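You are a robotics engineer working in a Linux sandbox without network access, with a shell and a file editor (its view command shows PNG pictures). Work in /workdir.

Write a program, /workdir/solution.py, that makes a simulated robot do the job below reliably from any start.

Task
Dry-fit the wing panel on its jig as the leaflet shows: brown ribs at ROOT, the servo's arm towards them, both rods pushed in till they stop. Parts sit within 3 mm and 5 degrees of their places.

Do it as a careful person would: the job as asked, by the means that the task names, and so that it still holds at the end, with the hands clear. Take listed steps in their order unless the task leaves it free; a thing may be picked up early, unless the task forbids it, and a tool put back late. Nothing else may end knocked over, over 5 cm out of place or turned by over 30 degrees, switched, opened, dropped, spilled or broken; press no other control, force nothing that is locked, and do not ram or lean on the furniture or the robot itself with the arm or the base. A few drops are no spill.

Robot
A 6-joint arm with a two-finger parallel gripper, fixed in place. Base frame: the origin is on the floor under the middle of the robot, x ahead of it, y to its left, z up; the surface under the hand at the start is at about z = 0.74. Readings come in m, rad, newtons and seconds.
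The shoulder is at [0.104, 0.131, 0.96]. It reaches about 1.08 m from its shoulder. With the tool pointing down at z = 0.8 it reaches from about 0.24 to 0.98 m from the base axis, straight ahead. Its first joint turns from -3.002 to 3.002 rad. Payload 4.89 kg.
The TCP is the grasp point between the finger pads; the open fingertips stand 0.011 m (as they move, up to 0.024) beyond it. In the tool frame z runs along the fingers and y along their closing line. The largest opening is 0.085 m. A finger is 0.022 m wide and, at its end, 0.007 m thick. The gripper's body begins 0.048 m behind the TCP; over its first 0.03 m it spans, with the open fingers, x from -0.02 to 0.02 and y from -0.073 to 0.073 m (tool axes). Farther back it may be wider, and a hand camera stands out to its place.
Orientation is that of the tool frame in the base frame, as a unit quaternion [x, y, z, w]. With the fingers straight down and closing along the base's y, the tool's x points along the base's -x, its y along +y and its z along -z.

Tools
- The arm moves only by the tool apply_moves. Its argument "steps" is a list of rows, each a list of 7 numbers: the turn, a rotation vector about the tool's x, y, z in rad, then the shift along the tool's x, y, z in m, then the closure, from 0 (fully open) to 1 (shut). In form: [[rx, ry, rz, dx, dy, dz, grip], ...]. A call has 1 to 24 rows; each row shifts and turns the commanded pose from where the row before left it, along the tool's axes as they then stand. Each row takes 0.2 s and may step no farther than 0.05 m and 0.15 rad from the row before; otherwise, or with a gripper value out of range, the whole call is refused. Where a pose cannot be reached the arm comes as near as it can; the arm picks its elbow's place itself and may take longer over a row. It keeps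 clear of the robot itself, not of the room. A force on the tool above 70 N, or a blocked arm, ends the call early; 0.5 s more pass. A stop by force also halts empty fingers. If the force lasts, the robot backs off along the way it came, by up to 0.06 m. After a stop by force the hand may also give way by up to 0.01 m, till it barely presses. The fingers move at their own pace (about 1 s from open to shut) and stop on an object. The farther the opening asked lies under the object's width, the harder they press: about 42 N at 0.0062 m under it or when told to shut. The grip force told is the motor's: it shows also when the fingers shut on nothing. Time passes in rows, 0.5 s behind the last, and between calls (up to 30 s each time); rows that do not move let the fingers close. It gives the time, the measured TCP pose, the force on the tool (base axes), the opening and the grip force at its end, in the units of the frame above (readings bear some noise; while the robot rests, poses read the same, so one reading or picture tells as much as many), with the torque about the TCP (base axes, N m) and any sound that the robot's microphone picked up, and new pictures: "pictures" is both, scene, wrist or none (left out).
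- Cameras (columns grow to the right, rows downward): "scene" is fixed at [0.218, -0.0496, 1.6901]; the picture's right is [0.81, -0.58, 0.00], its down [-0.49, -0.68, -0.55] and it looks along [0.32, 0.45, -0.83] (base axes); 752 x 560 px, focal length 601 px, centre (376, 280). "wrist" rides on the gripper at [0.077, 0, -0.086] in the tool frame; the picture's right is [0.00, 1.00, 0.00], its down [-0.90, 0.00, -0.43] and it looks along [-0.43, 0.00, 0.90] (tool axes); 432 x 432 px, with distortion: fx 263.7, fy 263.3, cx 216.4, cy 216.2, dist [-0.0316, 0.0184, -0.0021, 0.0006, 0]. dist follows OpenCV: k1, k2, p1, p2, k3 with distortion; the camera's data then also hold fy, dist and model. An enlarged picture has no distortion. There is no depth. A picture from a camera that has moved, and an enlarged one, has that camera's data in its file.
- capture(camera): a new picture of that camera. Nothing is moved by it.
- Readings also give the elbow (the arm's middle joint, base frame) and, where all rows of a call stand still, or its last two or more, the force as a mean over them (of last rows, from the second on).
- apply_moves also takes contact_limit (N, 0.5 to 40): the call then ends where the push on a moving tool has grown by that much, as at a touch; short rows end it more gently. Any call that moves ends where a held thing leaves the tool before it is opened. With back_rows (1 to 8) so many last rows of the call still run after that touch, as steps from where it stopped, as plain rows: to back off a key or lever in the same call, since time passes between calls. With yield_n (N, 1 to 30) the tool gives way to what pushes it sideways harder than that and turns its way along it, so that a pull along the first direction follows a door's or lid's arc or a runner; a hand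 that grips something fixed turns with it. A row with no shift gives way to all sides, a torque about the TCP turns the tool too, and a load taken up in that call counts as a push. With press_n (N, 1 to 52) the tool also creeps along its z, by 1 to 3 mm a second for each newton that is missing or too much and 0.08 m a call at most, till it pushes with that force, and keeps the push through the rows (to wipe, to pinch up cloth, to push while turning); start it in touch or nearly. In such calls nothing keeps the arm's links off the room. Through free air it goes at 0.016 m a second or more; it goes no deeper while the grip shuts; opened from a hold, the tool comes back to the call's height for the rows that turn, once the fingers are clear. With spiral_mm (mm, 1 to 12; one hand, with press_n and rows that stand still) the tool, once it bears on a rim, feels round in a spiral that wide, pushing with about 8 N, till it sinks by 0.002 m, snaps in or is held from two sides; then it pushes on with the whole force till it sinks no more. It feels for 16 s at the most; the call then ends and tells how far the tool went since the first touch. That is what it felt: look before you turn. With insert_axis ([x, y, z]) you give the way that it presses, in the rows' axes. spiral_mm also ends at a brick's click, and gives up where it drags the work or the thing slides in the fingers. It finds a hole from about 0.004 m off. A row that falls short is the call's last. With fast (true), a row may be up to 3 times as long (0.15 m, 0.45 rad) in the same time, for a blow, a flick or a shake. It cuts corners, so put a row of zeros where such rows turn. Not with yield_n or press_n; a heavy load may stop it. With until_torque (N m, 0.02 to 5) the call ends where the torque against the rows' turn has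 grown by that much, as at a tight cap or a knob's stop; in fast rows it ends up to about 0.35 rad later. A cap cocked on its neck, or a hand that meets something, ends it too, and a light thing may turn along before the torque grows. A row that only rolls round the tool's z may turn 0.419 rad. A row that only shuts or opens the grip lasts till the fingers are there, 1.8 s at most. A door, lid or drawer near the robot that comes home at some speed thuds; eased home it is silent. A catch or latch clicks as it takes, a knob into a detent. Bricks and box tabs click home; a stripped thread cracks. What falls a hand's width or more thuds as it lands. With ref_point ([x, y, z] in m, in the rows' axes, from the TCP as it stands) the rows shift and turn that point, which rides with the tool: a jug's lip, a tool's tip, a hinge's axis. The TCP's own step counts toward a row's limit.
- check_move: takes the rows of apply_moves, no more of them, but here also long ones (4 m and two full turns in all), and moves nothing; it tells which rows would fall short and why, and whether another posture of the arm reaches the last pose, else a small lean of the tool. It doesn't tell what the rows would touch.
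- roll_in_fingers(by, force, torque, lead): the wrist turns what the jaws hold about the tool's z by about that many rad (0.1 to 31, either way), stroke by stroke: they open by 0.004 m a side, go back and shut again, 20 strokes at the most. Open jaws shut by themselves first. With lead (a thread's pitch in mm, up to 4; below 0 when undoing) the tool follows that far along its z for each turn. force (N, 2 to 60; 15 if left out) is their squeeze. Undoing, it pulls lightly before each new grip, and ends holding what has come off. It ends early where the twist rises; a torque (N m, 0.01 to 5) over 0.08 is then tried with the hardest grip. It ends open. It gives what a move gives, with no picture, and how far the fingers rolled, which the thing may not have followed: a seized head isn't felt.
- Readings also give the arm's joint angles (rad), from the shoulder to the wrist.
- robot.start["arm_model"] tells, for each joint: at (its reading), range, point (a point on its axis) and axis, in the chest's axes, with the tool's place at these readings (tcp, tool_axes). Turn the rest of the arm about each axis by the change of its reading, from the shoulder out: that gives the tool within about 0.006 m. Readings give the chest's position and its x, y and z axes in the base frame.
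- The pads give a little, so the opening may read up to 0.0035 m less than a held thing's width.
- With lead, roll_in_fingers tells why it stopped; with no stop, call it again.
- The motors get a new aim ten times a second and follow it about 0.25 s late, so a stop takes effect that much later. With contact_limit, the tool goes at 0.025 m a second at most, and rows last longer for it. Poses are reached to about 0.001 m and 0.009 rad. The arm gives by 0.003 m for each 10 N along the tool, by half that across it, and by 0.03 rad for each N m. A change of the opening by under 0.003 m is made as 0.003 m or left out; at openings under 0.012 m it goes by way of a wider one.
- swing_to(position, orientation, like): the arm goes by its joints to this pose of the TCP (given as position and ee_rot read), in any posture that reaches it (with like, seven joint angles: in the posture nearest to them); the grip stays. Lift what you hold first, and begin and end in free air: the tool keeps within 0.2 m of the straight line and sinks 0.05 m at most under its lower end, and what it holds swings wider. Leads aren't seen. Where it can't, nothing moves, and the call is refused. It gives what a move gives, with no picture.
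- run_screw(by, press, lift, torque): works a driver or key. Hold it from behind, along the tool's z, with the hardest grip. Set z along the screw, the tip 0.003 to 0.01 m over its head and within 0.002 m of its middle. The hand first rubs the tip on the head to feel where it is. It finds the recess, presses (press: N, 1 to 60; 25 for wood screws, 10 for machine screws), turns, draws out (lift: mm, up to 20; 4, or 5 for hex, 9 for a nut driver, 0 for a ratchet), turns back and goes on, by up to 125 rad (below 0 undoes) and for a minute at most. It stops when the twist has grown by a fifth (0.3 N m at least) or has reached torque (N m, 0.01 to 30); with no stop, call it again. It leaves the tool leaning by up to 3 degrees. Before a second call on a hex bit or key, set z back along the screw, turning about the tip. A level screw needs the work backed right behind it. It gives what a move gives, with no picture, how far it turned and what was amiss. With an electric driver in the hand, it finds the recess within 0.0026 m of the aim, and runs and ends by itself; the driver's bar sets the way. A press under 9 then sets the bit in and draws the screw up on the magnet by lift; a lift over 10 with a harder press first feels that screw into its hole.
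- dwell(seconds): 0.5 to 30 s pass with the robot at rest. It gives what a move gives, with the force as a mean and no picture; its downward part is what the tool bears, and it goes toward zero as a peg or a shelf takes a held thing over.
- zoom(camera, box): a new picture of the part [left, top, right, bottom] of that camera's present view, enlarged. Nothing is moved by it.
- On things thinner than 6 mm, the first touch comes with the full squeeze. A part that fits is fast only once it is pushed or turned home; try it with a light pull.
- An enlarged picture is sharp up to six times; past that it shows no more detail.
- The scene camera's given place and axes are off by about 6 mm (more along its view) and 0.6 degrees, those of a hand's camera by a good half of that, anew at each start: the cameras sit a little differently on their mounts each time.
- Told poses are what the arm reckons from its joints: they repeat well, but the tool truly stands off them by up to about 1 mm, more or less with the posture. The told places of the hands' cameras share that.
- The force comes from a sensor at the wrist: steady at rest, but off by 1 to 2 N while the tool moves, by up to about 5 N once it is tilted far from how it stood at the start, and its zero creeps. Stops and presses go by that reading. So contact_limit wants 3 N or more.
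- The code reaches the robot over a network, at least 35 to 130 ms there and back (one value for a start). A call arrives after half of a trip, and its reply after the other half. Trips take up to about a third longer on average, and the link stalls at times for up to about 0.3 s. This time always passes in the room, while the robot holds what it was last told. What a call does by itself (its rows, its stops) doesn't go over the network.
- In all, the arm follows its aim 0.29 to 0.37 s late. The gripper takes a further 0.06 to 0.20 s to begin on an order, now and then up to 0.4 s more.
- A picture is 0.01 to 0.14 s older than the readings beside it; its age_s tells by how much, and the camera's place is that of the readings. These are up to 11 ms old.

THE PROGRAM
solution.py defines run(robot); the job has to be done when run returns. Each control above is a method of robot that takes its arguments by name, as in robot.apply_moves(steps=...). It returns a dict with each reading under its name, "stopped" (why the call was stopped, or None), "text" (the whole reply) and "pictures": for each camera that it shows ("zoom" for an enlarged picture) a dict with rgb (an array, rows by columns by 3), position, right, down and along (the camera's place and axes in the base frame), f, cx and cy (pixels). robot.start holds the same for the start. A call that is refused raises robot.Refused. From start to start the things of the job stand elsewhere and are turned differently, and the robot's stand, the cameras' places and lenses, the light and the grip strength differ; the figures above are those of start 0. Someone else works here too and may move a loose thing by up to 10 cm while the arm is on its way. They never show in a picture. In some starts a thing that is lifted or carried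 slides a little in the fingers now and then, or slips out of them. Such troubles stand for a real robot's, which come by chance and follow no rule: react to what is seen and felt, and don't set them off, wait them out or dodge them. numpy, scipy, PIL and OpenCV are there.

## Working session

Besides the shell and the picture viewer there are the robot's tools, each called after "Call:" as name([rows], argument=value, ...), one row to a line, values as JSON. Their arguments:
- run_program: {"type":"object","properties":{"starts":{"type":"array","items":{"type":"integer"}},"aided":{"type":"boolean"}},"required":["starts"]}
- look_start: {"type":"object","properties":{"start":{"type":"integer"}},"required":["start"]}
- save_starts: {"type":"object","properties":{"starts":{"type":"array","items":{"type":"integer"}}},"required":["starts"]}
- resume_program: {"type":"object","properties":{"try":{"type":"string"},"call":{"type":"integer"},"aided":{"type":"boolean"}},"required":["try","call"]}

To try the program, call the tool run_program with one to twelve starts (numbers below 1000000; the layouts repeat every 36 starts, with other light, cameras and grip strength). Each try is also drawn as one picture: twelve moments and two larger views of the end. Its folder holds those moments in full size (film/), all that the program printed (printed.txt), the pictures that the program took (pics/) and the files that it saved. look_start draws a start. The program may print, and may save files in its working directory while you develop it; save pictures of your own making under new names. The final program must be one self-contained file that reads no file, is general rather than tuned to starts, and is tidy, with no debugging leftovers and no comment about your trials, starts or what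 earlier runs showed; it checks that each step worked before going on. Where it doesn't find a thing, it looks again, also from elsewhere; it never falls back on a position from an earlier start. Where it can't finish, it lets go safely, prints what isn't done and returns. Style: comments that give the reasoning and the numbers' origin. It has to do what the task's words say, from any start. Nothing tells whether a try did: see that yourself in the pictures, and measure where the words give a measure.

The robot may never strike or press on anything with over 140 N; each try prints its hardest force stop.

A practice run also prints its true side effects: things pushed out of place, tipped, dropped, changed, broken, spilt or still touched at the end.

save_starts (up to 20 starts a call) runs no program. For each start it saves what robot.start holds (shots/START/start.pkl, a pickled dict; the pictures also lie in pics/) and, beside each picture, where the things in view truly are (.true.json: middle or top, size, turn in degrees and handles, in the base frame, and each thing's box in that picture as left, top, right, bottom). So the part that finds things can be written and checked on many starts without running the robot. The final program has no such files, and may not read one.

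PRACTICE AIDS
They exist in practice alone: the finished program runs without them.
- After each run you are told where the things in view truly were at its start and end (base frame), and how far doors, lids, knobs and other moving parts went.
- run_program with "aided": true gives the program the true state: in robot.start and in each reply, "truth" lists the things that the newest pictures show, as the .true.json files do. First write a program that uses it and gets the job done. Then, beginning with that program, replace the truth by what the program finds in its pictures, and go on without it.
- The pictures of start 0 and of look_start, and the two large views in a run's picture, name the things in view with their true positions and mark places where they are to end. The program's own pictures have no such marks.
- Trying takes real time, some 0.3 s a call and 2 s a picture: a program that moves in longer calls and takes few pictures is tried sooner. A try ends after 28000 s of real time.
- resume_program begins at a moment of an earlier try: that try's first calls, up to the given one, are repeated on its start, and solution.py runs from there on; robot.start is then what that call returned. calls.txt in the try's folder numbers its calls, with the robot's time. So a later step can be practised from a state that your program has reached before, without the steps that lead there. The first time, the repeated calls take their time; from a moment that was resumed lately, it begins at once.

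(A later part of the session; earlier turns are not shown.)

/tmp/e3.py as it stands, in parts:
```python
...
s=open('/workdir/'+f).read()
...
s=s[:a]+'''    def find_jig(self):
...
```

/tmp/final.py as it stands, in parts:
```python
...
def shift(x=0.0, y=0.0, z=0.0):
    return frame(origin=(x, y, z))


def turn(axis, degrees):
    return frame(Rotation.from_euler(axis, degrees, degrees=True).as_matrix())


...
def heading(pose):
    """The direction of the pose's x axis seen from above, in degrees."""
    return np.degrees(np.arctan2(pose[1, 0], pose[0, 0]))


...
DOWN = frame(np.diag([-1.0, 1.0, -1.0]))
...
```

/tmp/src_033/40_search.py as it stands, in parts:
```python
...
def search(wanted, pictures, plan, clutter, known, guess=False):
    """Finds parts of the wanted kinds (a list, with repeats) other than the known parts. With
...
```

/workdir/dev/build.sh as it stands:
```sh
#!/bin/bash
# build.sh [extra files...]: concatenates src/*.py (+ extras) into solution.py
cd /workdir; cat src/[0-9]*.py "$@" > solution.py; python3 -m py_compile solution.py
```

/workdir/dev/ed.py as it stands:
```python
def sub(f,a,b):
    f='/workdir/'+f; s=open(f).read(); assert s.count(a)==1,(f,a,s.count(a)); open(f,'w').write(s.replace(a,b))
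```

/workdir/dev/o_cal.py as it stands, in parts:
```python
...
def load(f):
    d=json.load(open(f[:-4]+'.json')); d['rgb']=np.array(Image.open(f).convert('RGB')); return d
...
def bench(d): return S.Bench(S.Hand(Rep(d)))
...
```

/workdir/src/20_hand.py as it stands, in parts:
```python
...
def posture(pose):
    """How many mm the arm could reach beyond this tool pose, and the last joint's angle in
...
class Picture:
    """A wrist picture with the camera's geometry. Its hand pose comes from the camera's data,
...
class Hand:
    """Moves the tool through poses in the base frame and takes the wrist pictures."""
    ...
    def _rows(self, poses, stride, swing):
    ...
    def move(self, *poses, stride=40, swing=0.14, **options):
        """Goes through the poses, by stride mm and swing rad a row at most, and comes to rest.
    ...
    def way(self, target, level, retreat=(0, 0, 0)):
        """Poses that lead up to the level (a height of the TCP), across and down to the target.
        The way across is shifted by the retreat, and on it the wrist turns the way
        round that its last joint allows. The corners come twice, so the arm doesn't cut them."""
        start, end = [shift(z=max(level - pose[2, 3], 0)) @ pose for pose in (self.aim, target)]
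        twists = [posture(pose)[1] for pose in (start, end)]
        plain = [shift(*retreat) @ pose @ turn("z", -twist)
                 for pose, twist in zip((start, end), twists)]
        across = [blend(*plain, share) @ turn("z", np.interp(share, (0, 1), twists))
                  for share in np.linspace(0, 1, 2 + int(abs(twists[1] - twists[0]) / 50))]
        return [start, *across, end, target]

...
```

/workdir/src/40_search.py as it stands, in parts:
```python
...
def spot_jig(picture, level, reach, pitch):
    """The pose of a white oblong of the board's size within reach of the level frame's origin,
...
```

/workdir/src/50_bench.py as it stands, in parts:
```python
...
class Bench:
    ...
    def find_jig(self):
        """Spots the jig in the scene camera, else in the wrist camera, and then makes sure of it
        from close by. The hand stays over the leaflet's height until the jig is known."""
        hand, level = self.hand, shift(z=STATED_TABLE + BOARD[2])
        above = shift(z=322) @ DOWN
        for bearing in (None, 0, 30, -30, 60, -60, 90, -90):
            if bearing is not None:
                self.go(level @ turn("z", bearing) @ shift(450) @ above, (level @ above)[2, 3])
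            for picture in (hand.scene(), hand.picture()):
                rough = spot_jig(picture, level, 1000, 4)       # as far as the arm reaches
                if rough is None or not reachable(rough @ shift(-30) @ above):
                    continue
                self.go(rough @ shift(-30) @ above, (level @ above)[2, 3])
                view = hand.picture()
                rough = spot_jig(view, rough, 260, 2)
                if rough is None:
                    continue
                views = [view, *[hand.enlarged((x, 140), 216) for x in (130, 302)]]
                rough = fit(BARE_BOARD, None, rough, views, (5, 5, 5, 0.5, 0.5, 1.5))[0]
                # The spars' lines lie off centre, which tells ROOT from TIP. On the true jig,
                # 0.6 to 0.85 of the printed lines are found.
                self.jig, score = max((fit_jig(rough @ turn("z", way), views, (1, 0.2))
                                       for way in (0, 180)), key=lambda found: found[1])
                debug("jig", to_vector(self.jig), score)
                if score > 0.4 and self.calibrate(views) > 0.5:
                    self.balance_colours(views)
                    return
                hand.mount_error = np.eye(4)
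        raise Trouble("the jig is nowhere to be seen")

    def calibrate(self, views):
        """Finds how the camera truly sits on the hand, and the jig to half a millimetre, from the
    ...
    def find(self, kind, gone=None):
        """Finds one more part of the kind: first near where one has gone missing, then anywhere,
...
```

```bash
cd /workdir; python3 - <<'E'
import sys; sys.path.insert(0,'dev')
from ed import sub
sub('src/50_bench.py','self.calibrate(views) > 0.5','self.calibrate(views) > 0.45')
sub('src/20_hand.py','''        The way across is shifted by the retreat, and on it the wrist turns the way
        round that its last joint allows. The corners come twice, so the arm doesn't cut them."""''','''        The way across is shifted by the retreat, and on it the wrist turns the way round that its
        last joint allows. The corners come twice, so the arm doesn't cut them."""''')
E
cat > /tmp/sj.py <<'E'
import sys; sys.path.insert(0,'/workdir/dev')
from o_cal import *
h=bench('runs/063_start20').hand
for d in sorted(glob.glob('shots/*'))+sorted(glob.glob('runs/054*')+glob.glob('runs/06[23]*')):
    out=[]
    for c in ('scene','wrist'):
        f=glob.glob(d+'/pics/000_%s.png'%c)[0]; t=time.time()
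        r=S.spot_jig(S.Picture(load(f),h),S.shift(z=758),1000,4)
        out.append('None' if r is None else '%s h%.0f'%(r[:2,3].round(),S.heading(r)))
    print(d,*out,'%.1fs'%(time.time()-t),sep='  |  ')
E
python3 /tmp/sj.py
```

```text
shots/0  |  [576. 424.] h0  |  None  |  0.4s
shots/1  |  [616. 164.] h0  |  [620. 120.] h0  |  0.4s
shots/10  |  [564. 376.] h0  |  [576. 372.] h0  |  0.3s
shots/11  |  [556. 384.] h0  |  [572. 372.] h0  |  0.3s
shots/12  |  [592. 404.] h0  |  [580. 384.] h0  |  0.3s
shots/13  |  [576. 376.] h0  |  [572. 372.] h0  |  0.4s
shots/14  |  [628. 396.] h0  |  [624. 392.] h0  |  0.4s
shots/15  |  [588. 368.] h0  |  [580. 372.] h0  |  0.3s
shots/16  |  [576. 280.] h0  |  [864. 500.] h0  |  0.3s
shots/17  |  [576. 340.] h0  |  [576. 340.] h0  |  0.3s
shots/2  |  [572. 392.] h0  |  [576. 372.] h0  |  0.4s
shots/3  |  [548. 408.] h0  |  [580. 432.] h0  |  0.4s
shots/4  |  [564. 276.] h0  |  [572. 280.] h0  |  0.4s
shots/5  |  [576. 376.] h0  |  [636. 290.] h105  |  0.4s
shots/6  |  [564. 376.] h0  |  [580. 388.] h0  |  0.4s
shots/7  |  [568. 332.] h0  |  [576. 328.] h0  |  0.4s
shots/8  |  [584. 328.] h0  |  None  |  0.4s
shots/9  |  [568. 384.] h0  |  [568. 380.] h0  |  0.4s
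runs/054_start72  |  [572. 428.] h0  |  [576. 428.] h0  |  0.4s
runs/054_start74  |  [568. 356.] h0  |  [576. 360.] h0  |  0.4s
runs/054_start76  |  [751. -29.] h51  |  None  |  0.4s
runs/054_start77  |  [568. 372.] h0  |  [584. 376.] h0  |  0.4s
runs/054_start78  |  [564. 380.] h0  |  [576. 384.] h0  |  0.3s
runs/054_start81  |  [568. 376.] h0  |  [635. 296.] h100  |  0.4s
runs/062_start73  |  [612. 136.] h0  |  [624. 116.] h0  |  0.3s
runs/062_start75  |  [588. 432.] h0  |  [576. 432.] h0  |  0.4s
runs/062_start79  |  [572. 336.] h0  |  [580. 328.] h0  |  0.3s
runs/062_start80  |  [572. 344.] h0  |  [580. 328.] h0  |  0.3s
runs/062_start82  |  [576. 388.] h0  |  [572. 376.] h0  |  0.3s
runs/062_start83  |  [580. 396.] h0  |  [572. 392.] h0  |  0.3s
runs/062_start84  |  [584. 384.] h0  |  [639. 284.] h103  |  0.3s
runs/062_start85  |  [564. 384.] h0  |  [576. 376.] h0  |  0.3s
runs/062_start86  |  [620. 376.] h0  |  [636. 388.] h0  |  0.3s
runs/062_start87  |  [572. 388.] h0  |  [576. 388.] h0  |  0.4s
runs/062_start88  |  [596. 296.] h0  |  [580. 276.] h0  |  0.3s
runs/062_start89  |  [564. 348.] h0  |  None  |  0.3s
runs/063_start18  |  [616. 388.] h0  |  [624. 392.] h0  |  0.4s
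runs/063_start19  |  [576. 328.] h0  |  [579. 334.] h-3  |  0.4s
runs/063_start20  |  [568. 368.] h0  |  [576. 388.] h0  |  0.3s
runs/063_start21  |  [576. 280.] h0  |  [568. 272.] h0  |  0.4s
runs/063_start22  |  [292. 603.] h46  |  [275. 603.] h46  |  0.4s
runs/063_start23  |  [576. 272.] h0  |  [580. 268.] h0  |  0.4s
```

```bash
cd /workdir; head -12 runs/054_start76/moves.txt | cut -c1-110; head -3 runs/054_start76/log.txt; dev/build.sh dev/dbg.py; cat dev/resume.txt
```

```text
3 apply_moves 10 {} t=3.3 [ 698.    -5.9 1080.1] gap 85.1 F [ 0.5 -0.3 -0.2] T [ 0.03  0.06 -0.01] 
7 apply_moves 12 {} t=7.0 [ 449.7   -0.3 1079.4] gap 85.1 F [1.1 0.3 0.3] T [-0.06  0.16 -0.01] 
10 apply_moves 13 {} t=10.8 [ 541.6  271.8 1080.4] gap 85.1 F [ 0.8 -0.3  0.3] T [ 0.01  0.11 -0.03] 
14 apply_moves 9 {} t=13.8 [567.8 280.1 926.6] gap 85.1 F [0.6 0.1 0.2] T [-0.02  0.09  0.  ] 
17 apply_moves 7 {} t=16.2 [566.9 280.8 886.3] gap 85.1 F [1.  0.6 0.6] T [-0.1   0.1   0.01] 
20 apply_moves 9 {} t=19.1 [567.1 279.8 867.5] gap 85.1 F [ 0.9  0.7 -1.3] T [-0.14  0.19 -0.01] 
23 apply_moves 13 {} t=22.8 [575.6 259.8 857.7] gap 85.1 F [0.9 0.4 0.2] T [-0.09  0.13  0.  ] 
26 apply_moves 9 {} t=25.7 [575.8 240.  857.7] gap 85.1 F [ 1.  -0.8  2.6] T [-0.1   0.14  0.03] 
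29 apply_moves 20 {} t=31.0 [555.9 280.  858. ] gap 85.1 F [ 1.4  0.5 -0.3] T [-0.09  0.2  -0.06] 
32 apply_moves 15 {} t=35.2 [575.8 309.9 856.9] gap 85.1 F [ 0.9  0.5 -1.1] T [-0.13  0.13 -0.04] 
35 apply_moves 10 {} t=38.7 [576.3 280.2 868.2] gap 85.1 F [ 0.6 -0.9  0.9] T [ 0.05  0.08 -0.02] 
38 apply_moves 2 {} t=40.6 [576.3 280.3 868.2] gap 85.1 F [ 0.3 -1.1  1.3] T [ 0.06  0.04 -0.03] 
jig [617.25 279.81 756.42  -0.    -0.    -3.13] 0.23
jig [577.44 280.43 756.46  -0.    -0.     0.  ] 0.65
calibrate [576.03 279.92 757.93   0.    -0.     0.  ] 0.75 [-1.29  0.09 -1.85  1.54  1.95  0.07]
0
```

View /workdir/runs/054_start76/pics/000_scene.png

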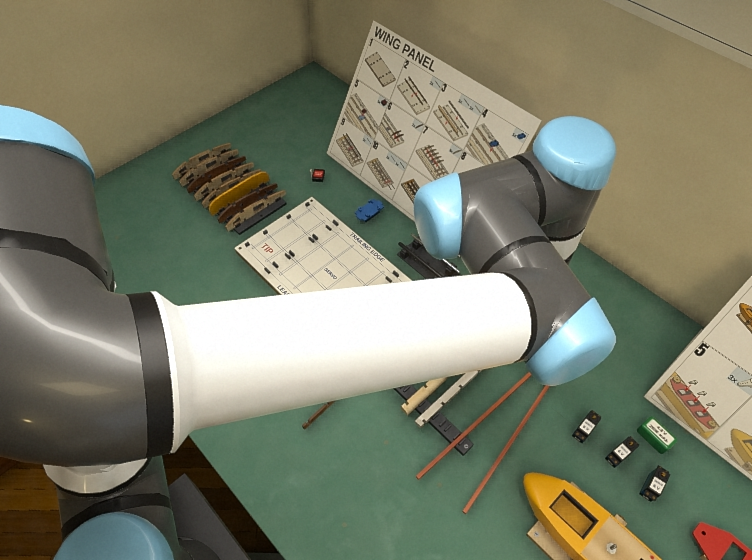

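Call:
run_program(starts=[20,23,58,94], aided=true)

```text
start 20: the program ran to its end; ended at 1101 s after 708 calls; force stops 0; side effects: none; picture: runs/064_start20/film.png
truly, at the start (base frame, m): tip plate middle [0.569, 0.671, 0.766], turned -90.0 degrees; pale rib middle [0.569, 0.816, 0.762], turned -90.0 degrees; pale rib middle [0.569, 0.787, 0.762], turned -90.0 degrees; pale rib middle [0.569, 0.729, 0.762], turned -90.0 degrees; pale rib middle [0.569, 0.7, 0.762], turned -90.0 degrees; pale rib middle [0.569, 0.613, 0.762], turned -90.0 degrees; root rib middle [0.569, 0.758, 0.762], turned -90.0 degrees; root rib middle [0.569, 0.642, 0.762], turned -90.0 degrees; slotted spar middle [0.637, 0.177, 0.747], turned 1.0 degrees; slotted spar middle [0.63, 0.131, 0.759], turned -2.0 degrees; leading edge strip middle [0.644, 0.086, 0.76], turned 0.0 degrees; trailing edge strip middle [0.644, 0.055, 0.758], turned 0.0 degrees; top spar middle [0.644, 0.024, 0.755], turned 0.0 degrees; top spar middle [0.723, -0.064, 0.743], turned -179.0 degrees; wing joiner rod middle [0.717, 0.275, 0.764], turned -90.0 degrees; locating rod middle [0.751, 0.275, 0.763], turned -90.0 degrees
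truly, at the end (base frame, m): tip plate middle [0.576, 0.534, 0.776], turned -90.0 degrees; pale rib middle [0.575, 0.49, 0.772], turned -90.0 degrees; pale rib middle [0.575, 0.446, 0.772], turned -90.0 degrees; pale rib middle [0.575, 0.402, 0.772], turned -90.0 degrees; pale rib middle [0.575, 0.358, 0.772], turned -90.0 degrees; pale rib middle [0.575, 0.315, 0.772], turned -90.0 degrees; root rib middle [0.575, 0.27, 0.772], turned -90.0 degrees; root rib middle [0.576, 0.226, 0.772], turned -90.0 degrees; slotted spar middle [0.543, 0.38, 0.765], turned 90.0 degrees; slotted spar middle [0.603, 0.38, 0.765], turned 90.0 degrees; leading edge strip middle [0.498, 0.38, 0.766], turned -90.0 degrees; trailing edge strip middle [0.653, 0.38, 0.764], turned -90.0 degrees; top spar middle [0.543, 0.375, 0.782], turned -90.0 degrees; top spar middle [0.603, 0.375, 0.777], turned 90.0 degrees; wing joiner rod middle [0.557, 0.247, 0.77], turned 90.0 degrees; locating rod middle [0.62, 0.248, 0.767], turned 90.0 degrees
The wing panel is dry-fitted.

start 23: the program ran to its end; ended at 1074 s after 676 calls; force stops 0; side effects: none; picture: runs/064_start23/film.png
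truly, at the start (base frame, m): tip plate middle [0.569, 0.572, 0.766], turned -90.0 degrees; pale rib middle [0.569, 0.717, 0.762], turned -90.0 degrees; pale rib middle [0.569, 0.688, 0.762], turned -90.0 degrees; pale rib middle [0.569, 0.63, 0.762], turned -90.0 degrees; pale rib middle [0.569, 0.601, 0.762], turned -90.0 degrees; pale rib middle [0.569, 0.514, 0.762], turned -90.0 degrees; root rib middle [0.569, 0.659, 0.762], turned -90.0 degrees; root rib middle [0.569, 0.543, 0.762], turned -90.0 degrees; slotted spar middle [0.716, 0.039, 0.756], turned -2.0 degrees; slotted spar middle [0.677, -0.143, 0.747], turned -1.0 degrees; leading edge strip middle [0.644, -0.014, 0.76], turned 0.0 degrees; trailing edge strip middle [0.644, -0.045, 0.758], turned 0.0 degrees; top spar middle [0.644, -0.076, 0.755], turned 0.0 degrees; top spar middle [0.644, -0.107, 0.755], turned 0.0 degrees; wing joiner rod middle [0.717, 0.175, 0.764], turned -90.0 degrees; locating rod middle [0.751, 0.175, 0.763], turned -90.0 degrees
truly, at the end (base frame, m): tip plate middle [0.576, 0.434, 0.776], turned -90.0 degrees; pale rib middle [0.575, 0.39, 0.772], turned -90.0 degrees; pale rib middle [0.575, 0.346, 0.772], turned -90.0 degrees; pale rib middle [0.575, 0.302, 0.772], turned -90.0 degrees; pale rib middle [0.576, 0.258, 0.772], turned -90.0 degrees; pale rib middle [0.575, 0.215, 0.772], turned -90.0 degrees; root rib middle [0.576, 0.171, 0.772], turned -90.0 degrees; root rib middle [0.576, 0.127, 0.772], turned -90.0 degrees; slotted spar middle [0.543, 0.281, 0.765], turned 90.0 degrees; slotted spar middle [0.603, 0.281, 0.765], turned 90.0 degrees; leading edge strip middle [0.498, 0.281, 0.766], turned -90.0 degrees; trailing edge strip middle [0.653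, 0.281, 0.764], turned -90.0 degrees; top spar middle [0.543, 0.276, 0.782], turned -90.0 degrees; top spar middle [0.603, 0.275, 0.777], turned -90.0 degrees; wing joiner rod middle [0.557, 0.148, 0.77], turned 90.0 degrees; locating rod middle [0.621, 0.148, 0.767], turned 90.0 degrees
The wing panel is dry-fitted.

start 58: the program ran to its end; ended at 1219 s after 733 calls; force stops 0; side effects: none; picture: runs/064_start58/film.png
truly, at the start (base frame, m): tip plate middle [0.069, 0.806, 0.766], turned -45.0 degrees; pale rib middle [-0.034, 0.909, 0.762], turned -45.0 degrees; pale rib middle [-0.013, 0.888, 0.762], turned -45.0 degrees; pale rib middle [0.028, 0.847, 0.762], turned -45.0 degrees; pale rib middle [0.048, 0.827, 0.762], turned -45.0 degrees; pale rib middle [0.11, 0.765, 0.762], turned -45.0 degrees; root rib middle [0.007, 0.868, 0.762], turned -45.0 degrees; root rib middle [0.089, 0.786, 0.762], turned -45.0 degrees; slotted spar middle [0.48, 0.493, 0.759], turned 45.0 degrees; slotted spar middle [0.514, 0.467, 0.759], turned 45.0 degrees; leading edge strip middle [0.536, 0.445, 0.76], turned 45.0 degrees; trailing edge strip middle [0.558, 0.424, 0.758], turned 45.0 degrees; top spar middle [0.535, 0.241, 0.743], turned -135.0 degrees; top spar middle [0.624, 0.359, 0.743], turned 45.0 degrees; wing joiner rod middle [0.454, 0.631, 0.764], turned -45.0 degrees; locating rod middle [0.478, 0.655, 0.763], turned -45.0 degrees
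truly, at the end (base frame, m): tip plate middle [0.17, 0.714, 0.776], turned -45.0 degrees; pale rib middle [0.202, 0.683, 0.772], turned -45.0 degrees; pale rib middle [0.233, 0.652, 0.772], turned -45.0 degrees; pale rib middle [0.264, 0.621, 0.772], turned -45.0 degrees; pale rib middle [0.295, 0.59, 0.772], turned -45.0 degrees; pale rib middle [0.326, 0.559, 0.772], turned -45.0 degrees; root rib middle [0.357, 0.528, 0.772], turned -45.0 degrees; root rib middle [0.389, 0.497, 0.772], turned -45.0 degrees; slotted spar middle [0.257, 0.582, 0.765], turned 135.0 degrees; slotted spar middle [0.299, 0.625, 0.765], turned 135.0 degrees; leading edge strip middle [0.225, 0.55, 0.766], turned -45.0 degrees; trailing edge strip middle [0.334, 0.66, 0.764], turned -45.0 degrees; top spar middle [0.26, 0.579, 0.782], turned -45.0 degrees; top spar middle [0.303, 0.621, 0.777], turned 135.0 degrees; wing joiner rod middle [0.361, 0.498, 0.77], turned 135.0 degrees; locating rod middle [0.405, 0.543, 0.767], turned 135.0 degrees
The wing panel is dry-fitted.

start 94: the program crashed; ended at 5 s after 5 calls; force stops 0; side effects: none; picture: runs/064_start94/film.png
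truly, at the start (base frame, m): tip plate middle [0.069, 0.806, 0.766], turned -45.0 degrees; pale rib middle [-0.034, 0.909, 0.762], turned -45.0 degrees; pale rib middle [-0.013, 0.888, 0.762], turned -45.0 degrees; pale rib middle [0.028, 0.847, 0.762], turned -45.0 degrees; pale rib middle [0.048, 0.827, 0.762], turned -45.0 degrees; pale rib middle [0.11, 0.765, 0.762], turned -45.0 degrees; root rib middle [0.007, 0.868, 0.762], turned -45.0 degrees; root rib middle [0.089, 0.786, 0.762], turned -45.0 degrees; slotted spar middle [0.48, 0.493, 0.759], turned 45.0 degrees; slotted spar middle [0.514, 0.467, 0.759], turned 45.0 degrees; leading edge strip middle [0.536, 0.445, 0.76], turned 45.0 degrees; trailing edge strip middle [0.558, 0.424, 0.758], turned 45.0 degrees; top spar middle [0.535, 0.241, 0.743], turned -135.0 degrees; top spar middle [0.624, 0.359, 0.743], turned 45.0 degrees; wing joiner rod middle [0.454, 0.631, 0.764], turned -45.0 degrees; locating rod middle [0.478, 0.655, 0.763], turned -45.0 degrees
truly, at the end (base frame, m): pale rib middle [0.11, 0.765, 0.762], turned -45.0 degrees; root rib middle [0.089, 0.786, 0.762], turned -45.0 degrees; slotted spar middle [0.48, 0.493, 0.759], turned 45.0 degrees; slotted spar middle [0.514, 0.467, 0.759], turned 45.0 degrees; leading edge strip middle [0.536, 0.445, 0.76], turned 45.0 degrees; trailing edge strip middle [0.558, 0.424, 0.758], turned 45.0 degrees; top spar middle [0.535, 0.241, 0.743], turned -135.0 degrees; top spar middle [0.624, 0.359, 0.743], turned 45.0 degrees; wing joiner rod middle [0.454, 0.631, 0.764], turned -45.0 degrees; locating rod middle [0.478, 0.655, 0.763], turned -45.0 degrees; servo mount middle [0.346, 0.77, 0.758], turned -45.0 degrees; flat wing servo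 middle [0.161, 0.878, 0.753], turned 154.0 degrees
Stopped: the arm was stopped on its way. Not fitted: slotted spar, slotted spar, leading edge strip, trailing edge strip, servo tray, servo, brown rib, brown rib, pale rib, pale rib, pale rib, pale rib, pale rib, tip plate, top spar, top spar, black rod, steel rod.
Traceback (most recent call last):
  File "solution.py", line 2409, in run
    debug_end(job)
    ~~~~~~~~~^^^^^
  File "solution.py", line 2494, in debug_end
    if 'centre' in t: debug('END',t['name'],carry(inverse(job.bench.jig),np.array(t['centre'])*1000).round(1),t.get('yaw'),'tilt',t.get('tilt'))
                                                  ~~~~~~~^^^^^^^^^^^^^^^
  File "solution.py", line 54, in inverse
    return frame(pose[:3, :3].T, -pose[:3, :3].T @ pose[:3, 3])
                 ~~~~^^^^^^^^
TypeError: 'NoneType' object is not subscriptable
```

```bash
cd /workdir; cat runs/064_start94/log.txt; cat runs/064_start94/moves.txt; cat runs/064_start94/calls.txt; ls runs/064_start94/pics; python3 dev/sum.py 064 -q -w300; cat > /tmp/sj.py <<'E'
import sys; sys.path.insert(0,'/workdir/dev')
from o_cal import *
h=bench('runs/063_start20').hand
for f in sorted(glob.glob('runs/064_start94/pics/*.png')):
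    p=S.Picture(load(f),h); r=S.spot_jig(p,S.shift(z=758),1000,4)
    print(f,p.hand[:3,3],'None' if r is None else ('%s h%.0f'%(r[:2,3].round(),S.heading(r)),S.posture(r@S.shift(-30,0,322)@S.DOWN)))
E
python3 /tmp/sj.py
```

```text
STOP out of reach
TROUBLE the arm was stopped on its way
3 apply_moves 16 {} t=3.6 [ 257.5  298.6 1079.7] gap 85.2 F [ 0.3  0.2 -0.1] T [-0.03  0.03 -0.02] 
4 apply_moves 2 {} t=4.7 [ 257.6  298.7 1079.8] gap 85.2 F [0.1 0.1 0.1] T [-0.03  0.01 -0.01] 
1 0.3 s capture
2 0.4 s capture
3 3.6 s apply_moves
4 4.7 s apply_moves
5 4.8 s capture
000_scene.json
000_scene.png
000_wrist.json
000_wrist.png
001_scene.json
001_scene.png
002_wrist.json
002_wrist.png
005_wrist.json
005_wrist.png
## 064_start20 drops 0 
## 064_start23 drops 0 
## 064_start58 drops 0 
= black rod 596
x x x ? 
  630 (142 -105 6) h135 t0 e.33: th69 push 
  663 (-17 -130 12) h-44 t1 e.46 m2.3:
## 064_start94 drops 0 TROUBLE
runs/064_start94/pics/000_scene.png [ 490.2  -278.91 1762.14] ('[135. 395.] h82', (np.float64(377.4047938171107), np.float64(-23.32554417132281)))
runs/064_start94/pics/000_wrist.png [ 450.11  198.07 1039.81] ('[ 737. -138.] h59', (np.float64(142.20511269003043), np.float64(-83.79878269180803)))
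runs/064_start94/pics/001_scene.png [ 490.2  -278.91 1762.14] ('[135. 395.] h82', (np.float64(377.4047938171107), np.float64(-23.32554417132281)))
runs/064_start94/pics/002_wrist.png [ 449.98  198.18 1039.78] ('[ 733. -142.] h57', (np.float64(146.0157907422149), np.float64(-81.63226468535878)))
runs/064_start94/pics/005_wrist.png [ 258.01  298.36 1079.83] ('[278. 606.] h46', (np.float64(196.97497558634848), np.float64(13.20865027070215)))
```

View /workdir/runs/064_start94/film.png

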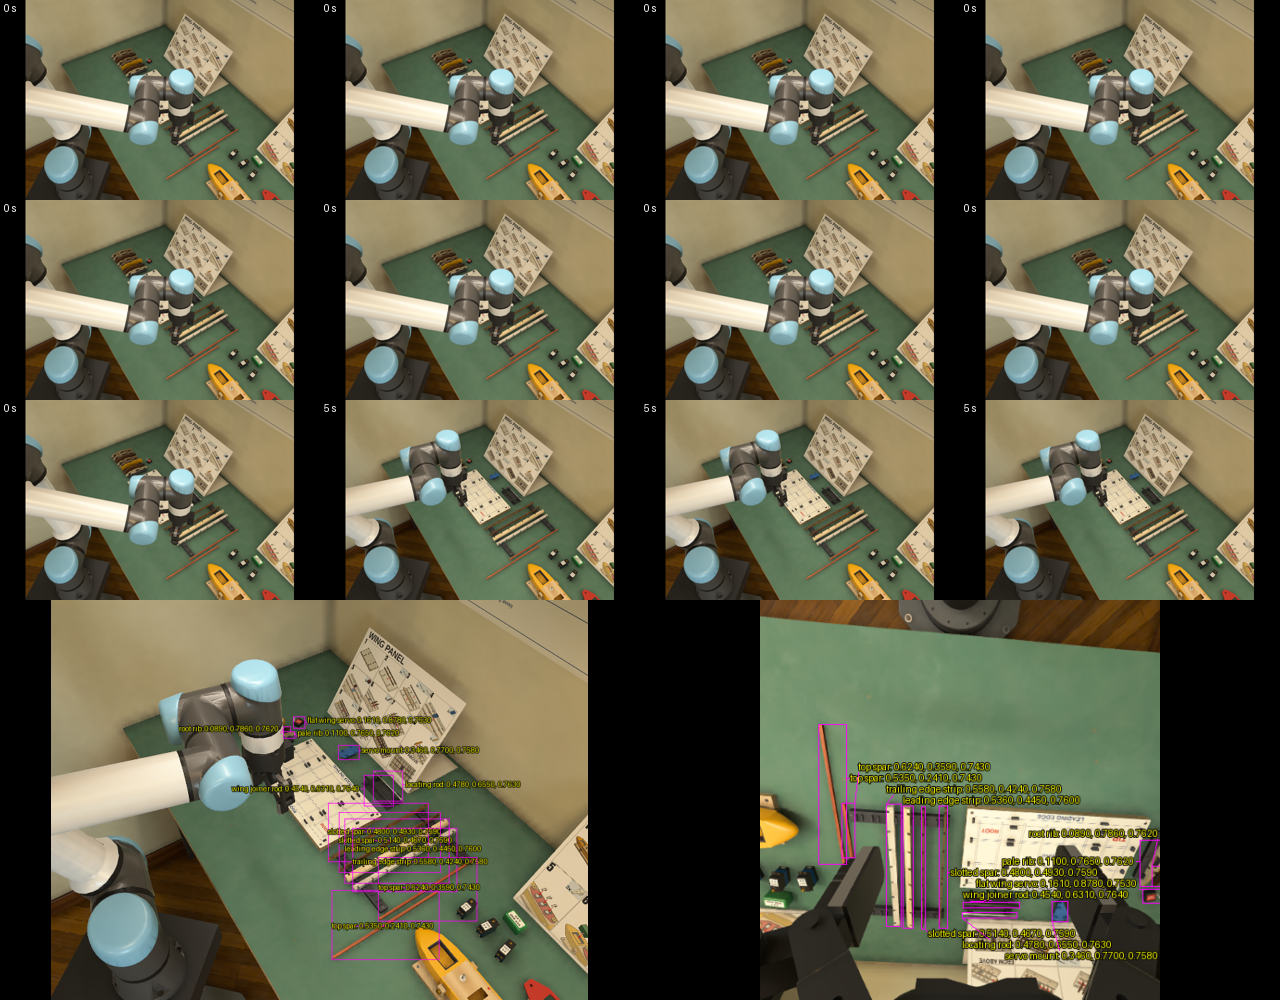

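```bash
cd /workdir; python3 - <<'E'
import pickle,numpy as np
s=pickle.load(open('shots/0/start.pkl','rb')); print(s['arm_model']); print(s.keys())
E
cat dev/t_reach.py | head -40; python3 - <<'E'
import re,glob,numpy as np
P=[]
for f in glob.glob('/workdir/runs/0[56]*/moves.txt'):
    for l in open(f):
        m=re.search(r't=\S+ \[(.*?)\]',l); p=np.array(m[1].split(),float); P.append((np.hypot(p[0]-60,p[1]),p[2]))
P=np.array(P)
for z in range(750,1200,50):
    q=P[(P[:,1]>=z)&(P[:,1]<z+50)]
    if len(q): print(z,len(q),np.sort(q[:,0])[:5].round())
E
grep -h -B1 "STOP out of reach" runs/0[456]*/log.txt | cut -c1-150 | head -20
```

```text
{'at': [-0.32271, 0.17314, 0.0, 1.72212, 1.8963, 1.57097, -0.32585], 'range': [[-2.96706, 2.96706], [-1.65806, 1.95477], [0.0, 0.0], [0.03491, 2.86234], [-1.15192, 4.76475], [-2.96706, 2.96706], [-3.05433, 3.05433]], 'point': [[0.06, 0.0, 0.0], [0.1038, 0.1309, 0.0], [0.1038, 0.1309, 0.0], [0.1317, -0.0166, 0.4186], [0.484, -0.1344, 0.2937], [0.5243, -0.014, 0.2937], [0.6192, -0.0457, 0.1938]], 'axis': [[0.0, 0.0, 1.0], [0.3171, 0.9484, 0.0], [0.0, 0.0, 0.0], [0.3171, 0.9484, 0.0], [-0.3171, -0.9484, 0.0], [-0.9484, 0.3171, -0.0011], [0.001, -0.0006, -1.0]], 'slides': [False, False, False, False, False, False, False], 'tcp': [0.6194, -0.0458, 0.0518], 'tool_axes': [[-1.0, -0.0032, -0.001], [-0.0032, 1.0, -0.0006], [0.001, -0.0006, -1.0]]}
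dict_keys(['stopped', 'text', 'time_s', 'position', 'ee_rot', 'force', 'wrist_torque', 'finger_gap', 'grip_force', 'joint angles', 'elbow', 'chest position', 'chest axes', 'pictures', 'arm_model'])
def run(robot):
    h=Hand(robot)
    for r,z in ((560,1050),(680,1050),(760,1050),(680,1000),(680,1150)):
      for roll in (90,-90):
        out=turn('z',20)@shift(r,0,z); rolled=DOWN@turn('z',roll)
        h.move(*h.way(out@rolled,z))
        res=[]
        for name,T in (('out',turn('y',-114)),):
            rows=h._rows([out@T@rolled],40,0.14)
            c=robot.check_move(steps=rows)
            debug(r,z,roll,name,c['text'][:400].replace('\n',' '))
750 2661 [393. 393. 393. 393. 399.]
800 3305 [373. 378. 389. 392. 392.]
850 3681 [377. 377. 378. 381. 381.]
900 715 [458. 459. 466. 467. 467.]
950 2 [402. 834.]
1000 95 [434. 435. 435. 435. 436.]
1050 921 [358. 358. 390. 436. 442.]
try [ 973.23 -203.21  785.68] 0.10 0.62527406 0.63
STOP out of reach
MISHAP the arm was stopped on its way
STOP out of reach
--
STOP out of reach
```

```bash
cd /workdir; cat > dev/t_inner.py <<'E'
def run(robot):
    h=Hand(robot)
    target=shift(131,365,1080)@turn('z',82)@DOWN
    rows=h._rows(h.way(target,1080),40,0.14)
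    print(robot.check_move(steps=rows)['text'][:600])
    h.move(*h.way(target,1080)); print(h.reading['text'][:900])
    for z in (800,900,1000,1080):
      for b in (-20,20,50,80):
        h.move(*h.way(shift(60)@turn('z',b)@shift(480,0,1080)@DOWN,1080))
        poses=[shift(60)@turn('z',b)@shift(480,0,z)@DOWN]+[shift(60)@turn('z',b)@shift(r,0,z)@DOWN for r in range(420,200,-10)]
        rows=h._rows(poses,1000,3)
        print(z,b,robot.check_move(steps=rows)['text'][:260].replace('\n',' '))
E
dev/build.sh dev/dbg.py dev/t_inner.py
```

```text
(no output)
```

Call:
run_program(starts=[94], aided=true)

```text
start 94: the program ran to its end; ended at 51 s after 34 calls; force stops 0; side effects: none; picture: runs/065_start94/film.png
truly, at the start (base frame, m): tip plate middle [0.069, 0.806, 0.766], turned -45.0 degrees; pale rib middle [-0.034, 0.909, 0.762], turned -45.0 degrees; pale rib middle [-0.013, 0.888, 0.762], turned -45.0 degrees; pale rib middle [0.028, 0.847, 0.762], turned -45.0 degrees; pale rib middle [0.048, 0.827, 0.762], turned -45.0 degrees; pale rib middle [0.11, 0.765, 0.762], turned -45.0 degrees; root rib middle [0.007, 0.868, 0.762], turned -45.0 degrees; root rib middle [0.089, 0.786, 0.762], turned -45.0 degrees; slotted spar middle [0.48, 0.493, 0.759], turned 45.0 degrees; slotted spar middle [0.514, 0.467, 0.759], turned 45.0 degrees; leading edge strip middle [0.536, 0.445, 0.76], turned 45.0 degrees; trailing edge strip middle [0.558, 0.424, 0.758], turned 45.0 degrees; top spar middle [0.535, 0.241, 0.743], turned -135.0 degrees; top spar middle [0.624, 0.359, 0.743], turned 45.0 degrees; wing joiner rod middle [0.454, 0.631, 0.764], turned -45.0 degrees; locating rod middle [0.478, 0.655, 0.763], turned -45.0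 degrees
truly, at the end (base frame, m): tip plate middle [0.069, 0.806, 0.766], turned -45.0 degrees; pale rib middle [-0.034, 0.909, 0.762], turned -45.0 degrees; pale rib middle [-0.013, 0.888, 0.762], turned -45.0 degrees; pale rib middle [0.028, 0.847, 0.762], turned -45.0 degrees; pale rib middle [0.048, 0.827, 0.762], turned -45.0 degrees; pale rib middle [0.11, 0.765, 0.762], turned -45.0 degrees; root rib middle [0.007, 0.868, 0.762], turned -45.0 degrees; root rib middle [0.089, 0.786, 0.762], turned -45.0 degrees; slotted spar middle [0.48, 0.493, 0.759], turned 45.0 degrees; slotted spar middle [0.514, 0.467, 0.759], turned 45.0 degrees; leading edge strip middle [0.536, 0.445, 0.76], turned 45.0 degrees; trailing edge strip middle [0.558, 0.424, 0.758], turned 45.0 degrees; top spar middle [0.535, 0.241, 0.743], turned -135.0 degrees; top spar middle [0.624, 0.359, 0.743], turned 45.0 degrees; wing joiner rod middle [0.454, 0.631, 0.764], turned -45.0 degrees; locating rod middle [0.478, 0.655, 0.763], turned -45.0 degrees
the robot's body; short by 0.004 m and 0.0 rad; another posture of the arm reaches the last pose)
800 20 would fall short: row 18, 19, 20, 21, 22, 23 (row 18: the arm would meet the robot's body; short by 0.004 m and 0.0 rad; another posture of the arm reaches the last pose)
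800 50 would fall short: row 18, 19, 20, 21, 22, 23 (row 18: the arm would meet the robot's body; short by 0.004 m and 0.0 rad; another posture of the arm reaches the last pose)
800 80 would fall short: row 18, 19, 20, 21, 22, 23 (row 18: the arm would meet the robot's body; short by 0.004 m and 0.0 rad; another posture of the arm reaches the last pose)
900 -20 would fall short: row 1, 2, 3, 4, 5, 6, 7, 8, 9, 10, 11, 12, 13, 14, 15, 16, 17, 18, 19, 20, 21, 22, 23 (row 1: the arm would meet the robot's body; short by 0.634 m and 1.431 rad; another posture of the arm reaches the last pose)
900 20 every row is in reach
900 50 every row is in reach
900 80 would fall short: row 12, 13, 14, 15, 16, 17, 18, 19, 20, 21, 22, 23 (row 12: the arm would meet the robot's body; short by 0.01 m and 0.0 rad; no clear posture reaches the last pose from here; it does with the tool turned by [0.052, 0.262, 0.0] rad about the 
1000 -20 would fall short: row 1, 2, 3, 4, 5, 6, 7, 8, 9, 10, 11, 12, 13, 14, 15, 16, 17, 18, 19, 20, 21, 22, 23 (row 1: the arm would meet the robot's body; short by 0.612 m and 1.431 rad; another posture of the arm reaches the last pose)
1000 20 every row is in reach
1000 50 every row is in reach
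1000 80 would fall short: row 7, 8, 9, 10, 11, 12, 13, 14, 15, 16, 17, 18, 19, 20, 21, 22, 23 (row 7: the arm would meet the robot's body; short by 0.01 m and 0.0 rad; no clear posture reaches the last pose from here; it does with the tool turned by [0.052, 0.262, 0.0
1080 -20 would fall short: row 1, 2, 3, 4, 5, 6, 7, 8, 9, 10, 11, 12, 13, 14, 15, 16, 17, 18, 19, 20, 21, 22, 23 (row 1: the arm would meet the robot's body; short by 0.608 m and 1.431 rad; another posture of the arm reaches the last pose)
1080 20 would fall short: row 1, 2, 3, 4, 5, 6, 7, 8, 9, 10, 11, 12, 13, 14, 15, 16, 17, 18, 19, 20, 21, 22, 23 (row 1: the arm would meet the robot's body; short by 0.363 m and 0.733 rad; another posture of the arm reaches the last pose)
1080 50 every row is in reach
1080 80 would fall short: row 5, 6, 7, 8, 9, 10, 11, 12, 13, 14, 15, 16, 17, 18, 19, 20, 21, 22, 23 (row 5: the arm would meet the robot's body; short by 0.008 m and 0.0 rad; another posture of the arm reaches the last pose)
```

```bash
cd /workdir; cut -c1-420 runs/065_start94/printed.txt | head -24; cut -c1-90 runs/065_start94/moves.txt 2>/dev/null | head
```

```text
would fall short: row 9, 10, 11, 12, 13 (row 9: the arm would meet the robot's body; short by 0.012 m and 0.052 rad; no clear posture reaches the last pose from here; it does with the tool turned by [-0.209, -0.157, 0.0] rad about the base axes)
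time_s: 2.6
position: [0.257, 0.2986, 1.0796]
ee_rot: [-0.419, 0.908, 0.001, 0.002]
force: [0.2, -0.4, 0.0]
wrist_torque: [0.05, 0.04, -0.01]
finger_gap: 0.0852
grip_force: 0.0
joint angles: [0.602, -0.386, 0.0, 2.04, 1.66, 1.571, -0.264]
elbow: [-0.076, -0.0848, 1.3539]
out of reach, approached as far as the arm can: row 9 (row 9: the arm would meet the robot's body; short by 0.012 m and 0.052 rad)
joints allow a turn about the tool's z of: [3.316, 0.0]
chest position: [-0.0001, 0.0001, 0.96]
chest axes: [[1.0, 0.0001, 0.0001], [-0.0001, 1.0, 0.0], [-0.0001, 0.0, 1.0]]
800 -20 would fall short: row 18, 19, 20, 21, 22, 23 (row 18: the arm would meet the robot's body; short by 0.004 m and 0.0 rad; another posture of the arm reaches the last pose)
800 20 would fall short: row 18, 19, 20, 21, 22, 23 (row 18: the arm would meet the robot's body; short by 0.004 m and 0.0 rad; another posture of the arm reaches the last pose)
800 50 would fall short: row 18, 19, 20, 21, 22, 23 (row 18: the arm would meet the robot's body; short by 0.004 m and 0.0 rad; another posture of the arm reaches the last pose)
800 80 would fall short: row 18, 19, 20, 21, 22, 23 (row 18: the arm would meet the robot's body; short by 0.004 m and 0.0 rad; another posture of the arm reaches the last pose)
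900 -20 would fall short: row 1, 2, 3, 4, 5, 6, 7, 8, 9, 10, 11, 12, 13, 14, 15, 16, 17, 18, 19, 20, 21, 22, 23 (row 1: the arm would meet the robot's body; short by 0.634 m and 1.431 rad; another posture of the arm reaches the last pose)
900 20 every row is in reach
900 50 every row is in reach
900 80 would fall short: row 12, 13, 14, 15, 16, 17, 18, 19, 20, 21, 22, 23 (row 12: the arm would meet the robot's body; short by 0.01 m and 0.0 rad; no clear posture reaches the last pose from here; it does with the tool turned by [0.052, 0.262, 0.0] rad about the 
1000 -20 would fall short: row 1, 2, 3, 4, 5, 6, 7, 8, 9, 10, 11, 12, 13, 14, 15, 16, 17, 18, 19, 20, 21, 22, 23 (row 1: the arm would meet the robot's body; short by 0.612 m and 1.431 rad; another posture of the arm reaches the last pose)
1000 20 every row is in reach
```

```bash
cd /workdir; cat > dev/t_inner.py <<'E'
def run(robot):
    import re
    h=Hand(robot)
    print('scene',robot.start['pictures']['scene']['position'])
    h.move(*h.way(shift(60)@turn('z',30)@shift(560,0,1080)@DOWN,1080))
    bs=list(range(-90,151,15)); print('    ',*['%4d'%b for b in bs])
    for z in (770,860,950,1020,1080,1160):
      out=[]
      for b in bs:
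        poses=[shift(60)@turn('z',a)@shift(560,0,1080)@DOWN for a in np.linspace(30,b,4)[1:]]+[shift(60)@turn('z',b)@shift(r,0,z)@DOWN for r in range(560,190,-20)]
        t=robot.check_move(steps=h._rows(poses,1000,3))['text']
        m=re.search(r'\(row (\d+): (.{30})',t)
        out.append('%4s'%('-' if not m else str(560-20*(int(m[1])-4))+('' if 'body' in t[:t.find('short by')] else '*')))
      print('%4d'%z,*out)
E
dev/build.sh dev/dbg.py dev/t_inner.py
```

```text
(no output)
```

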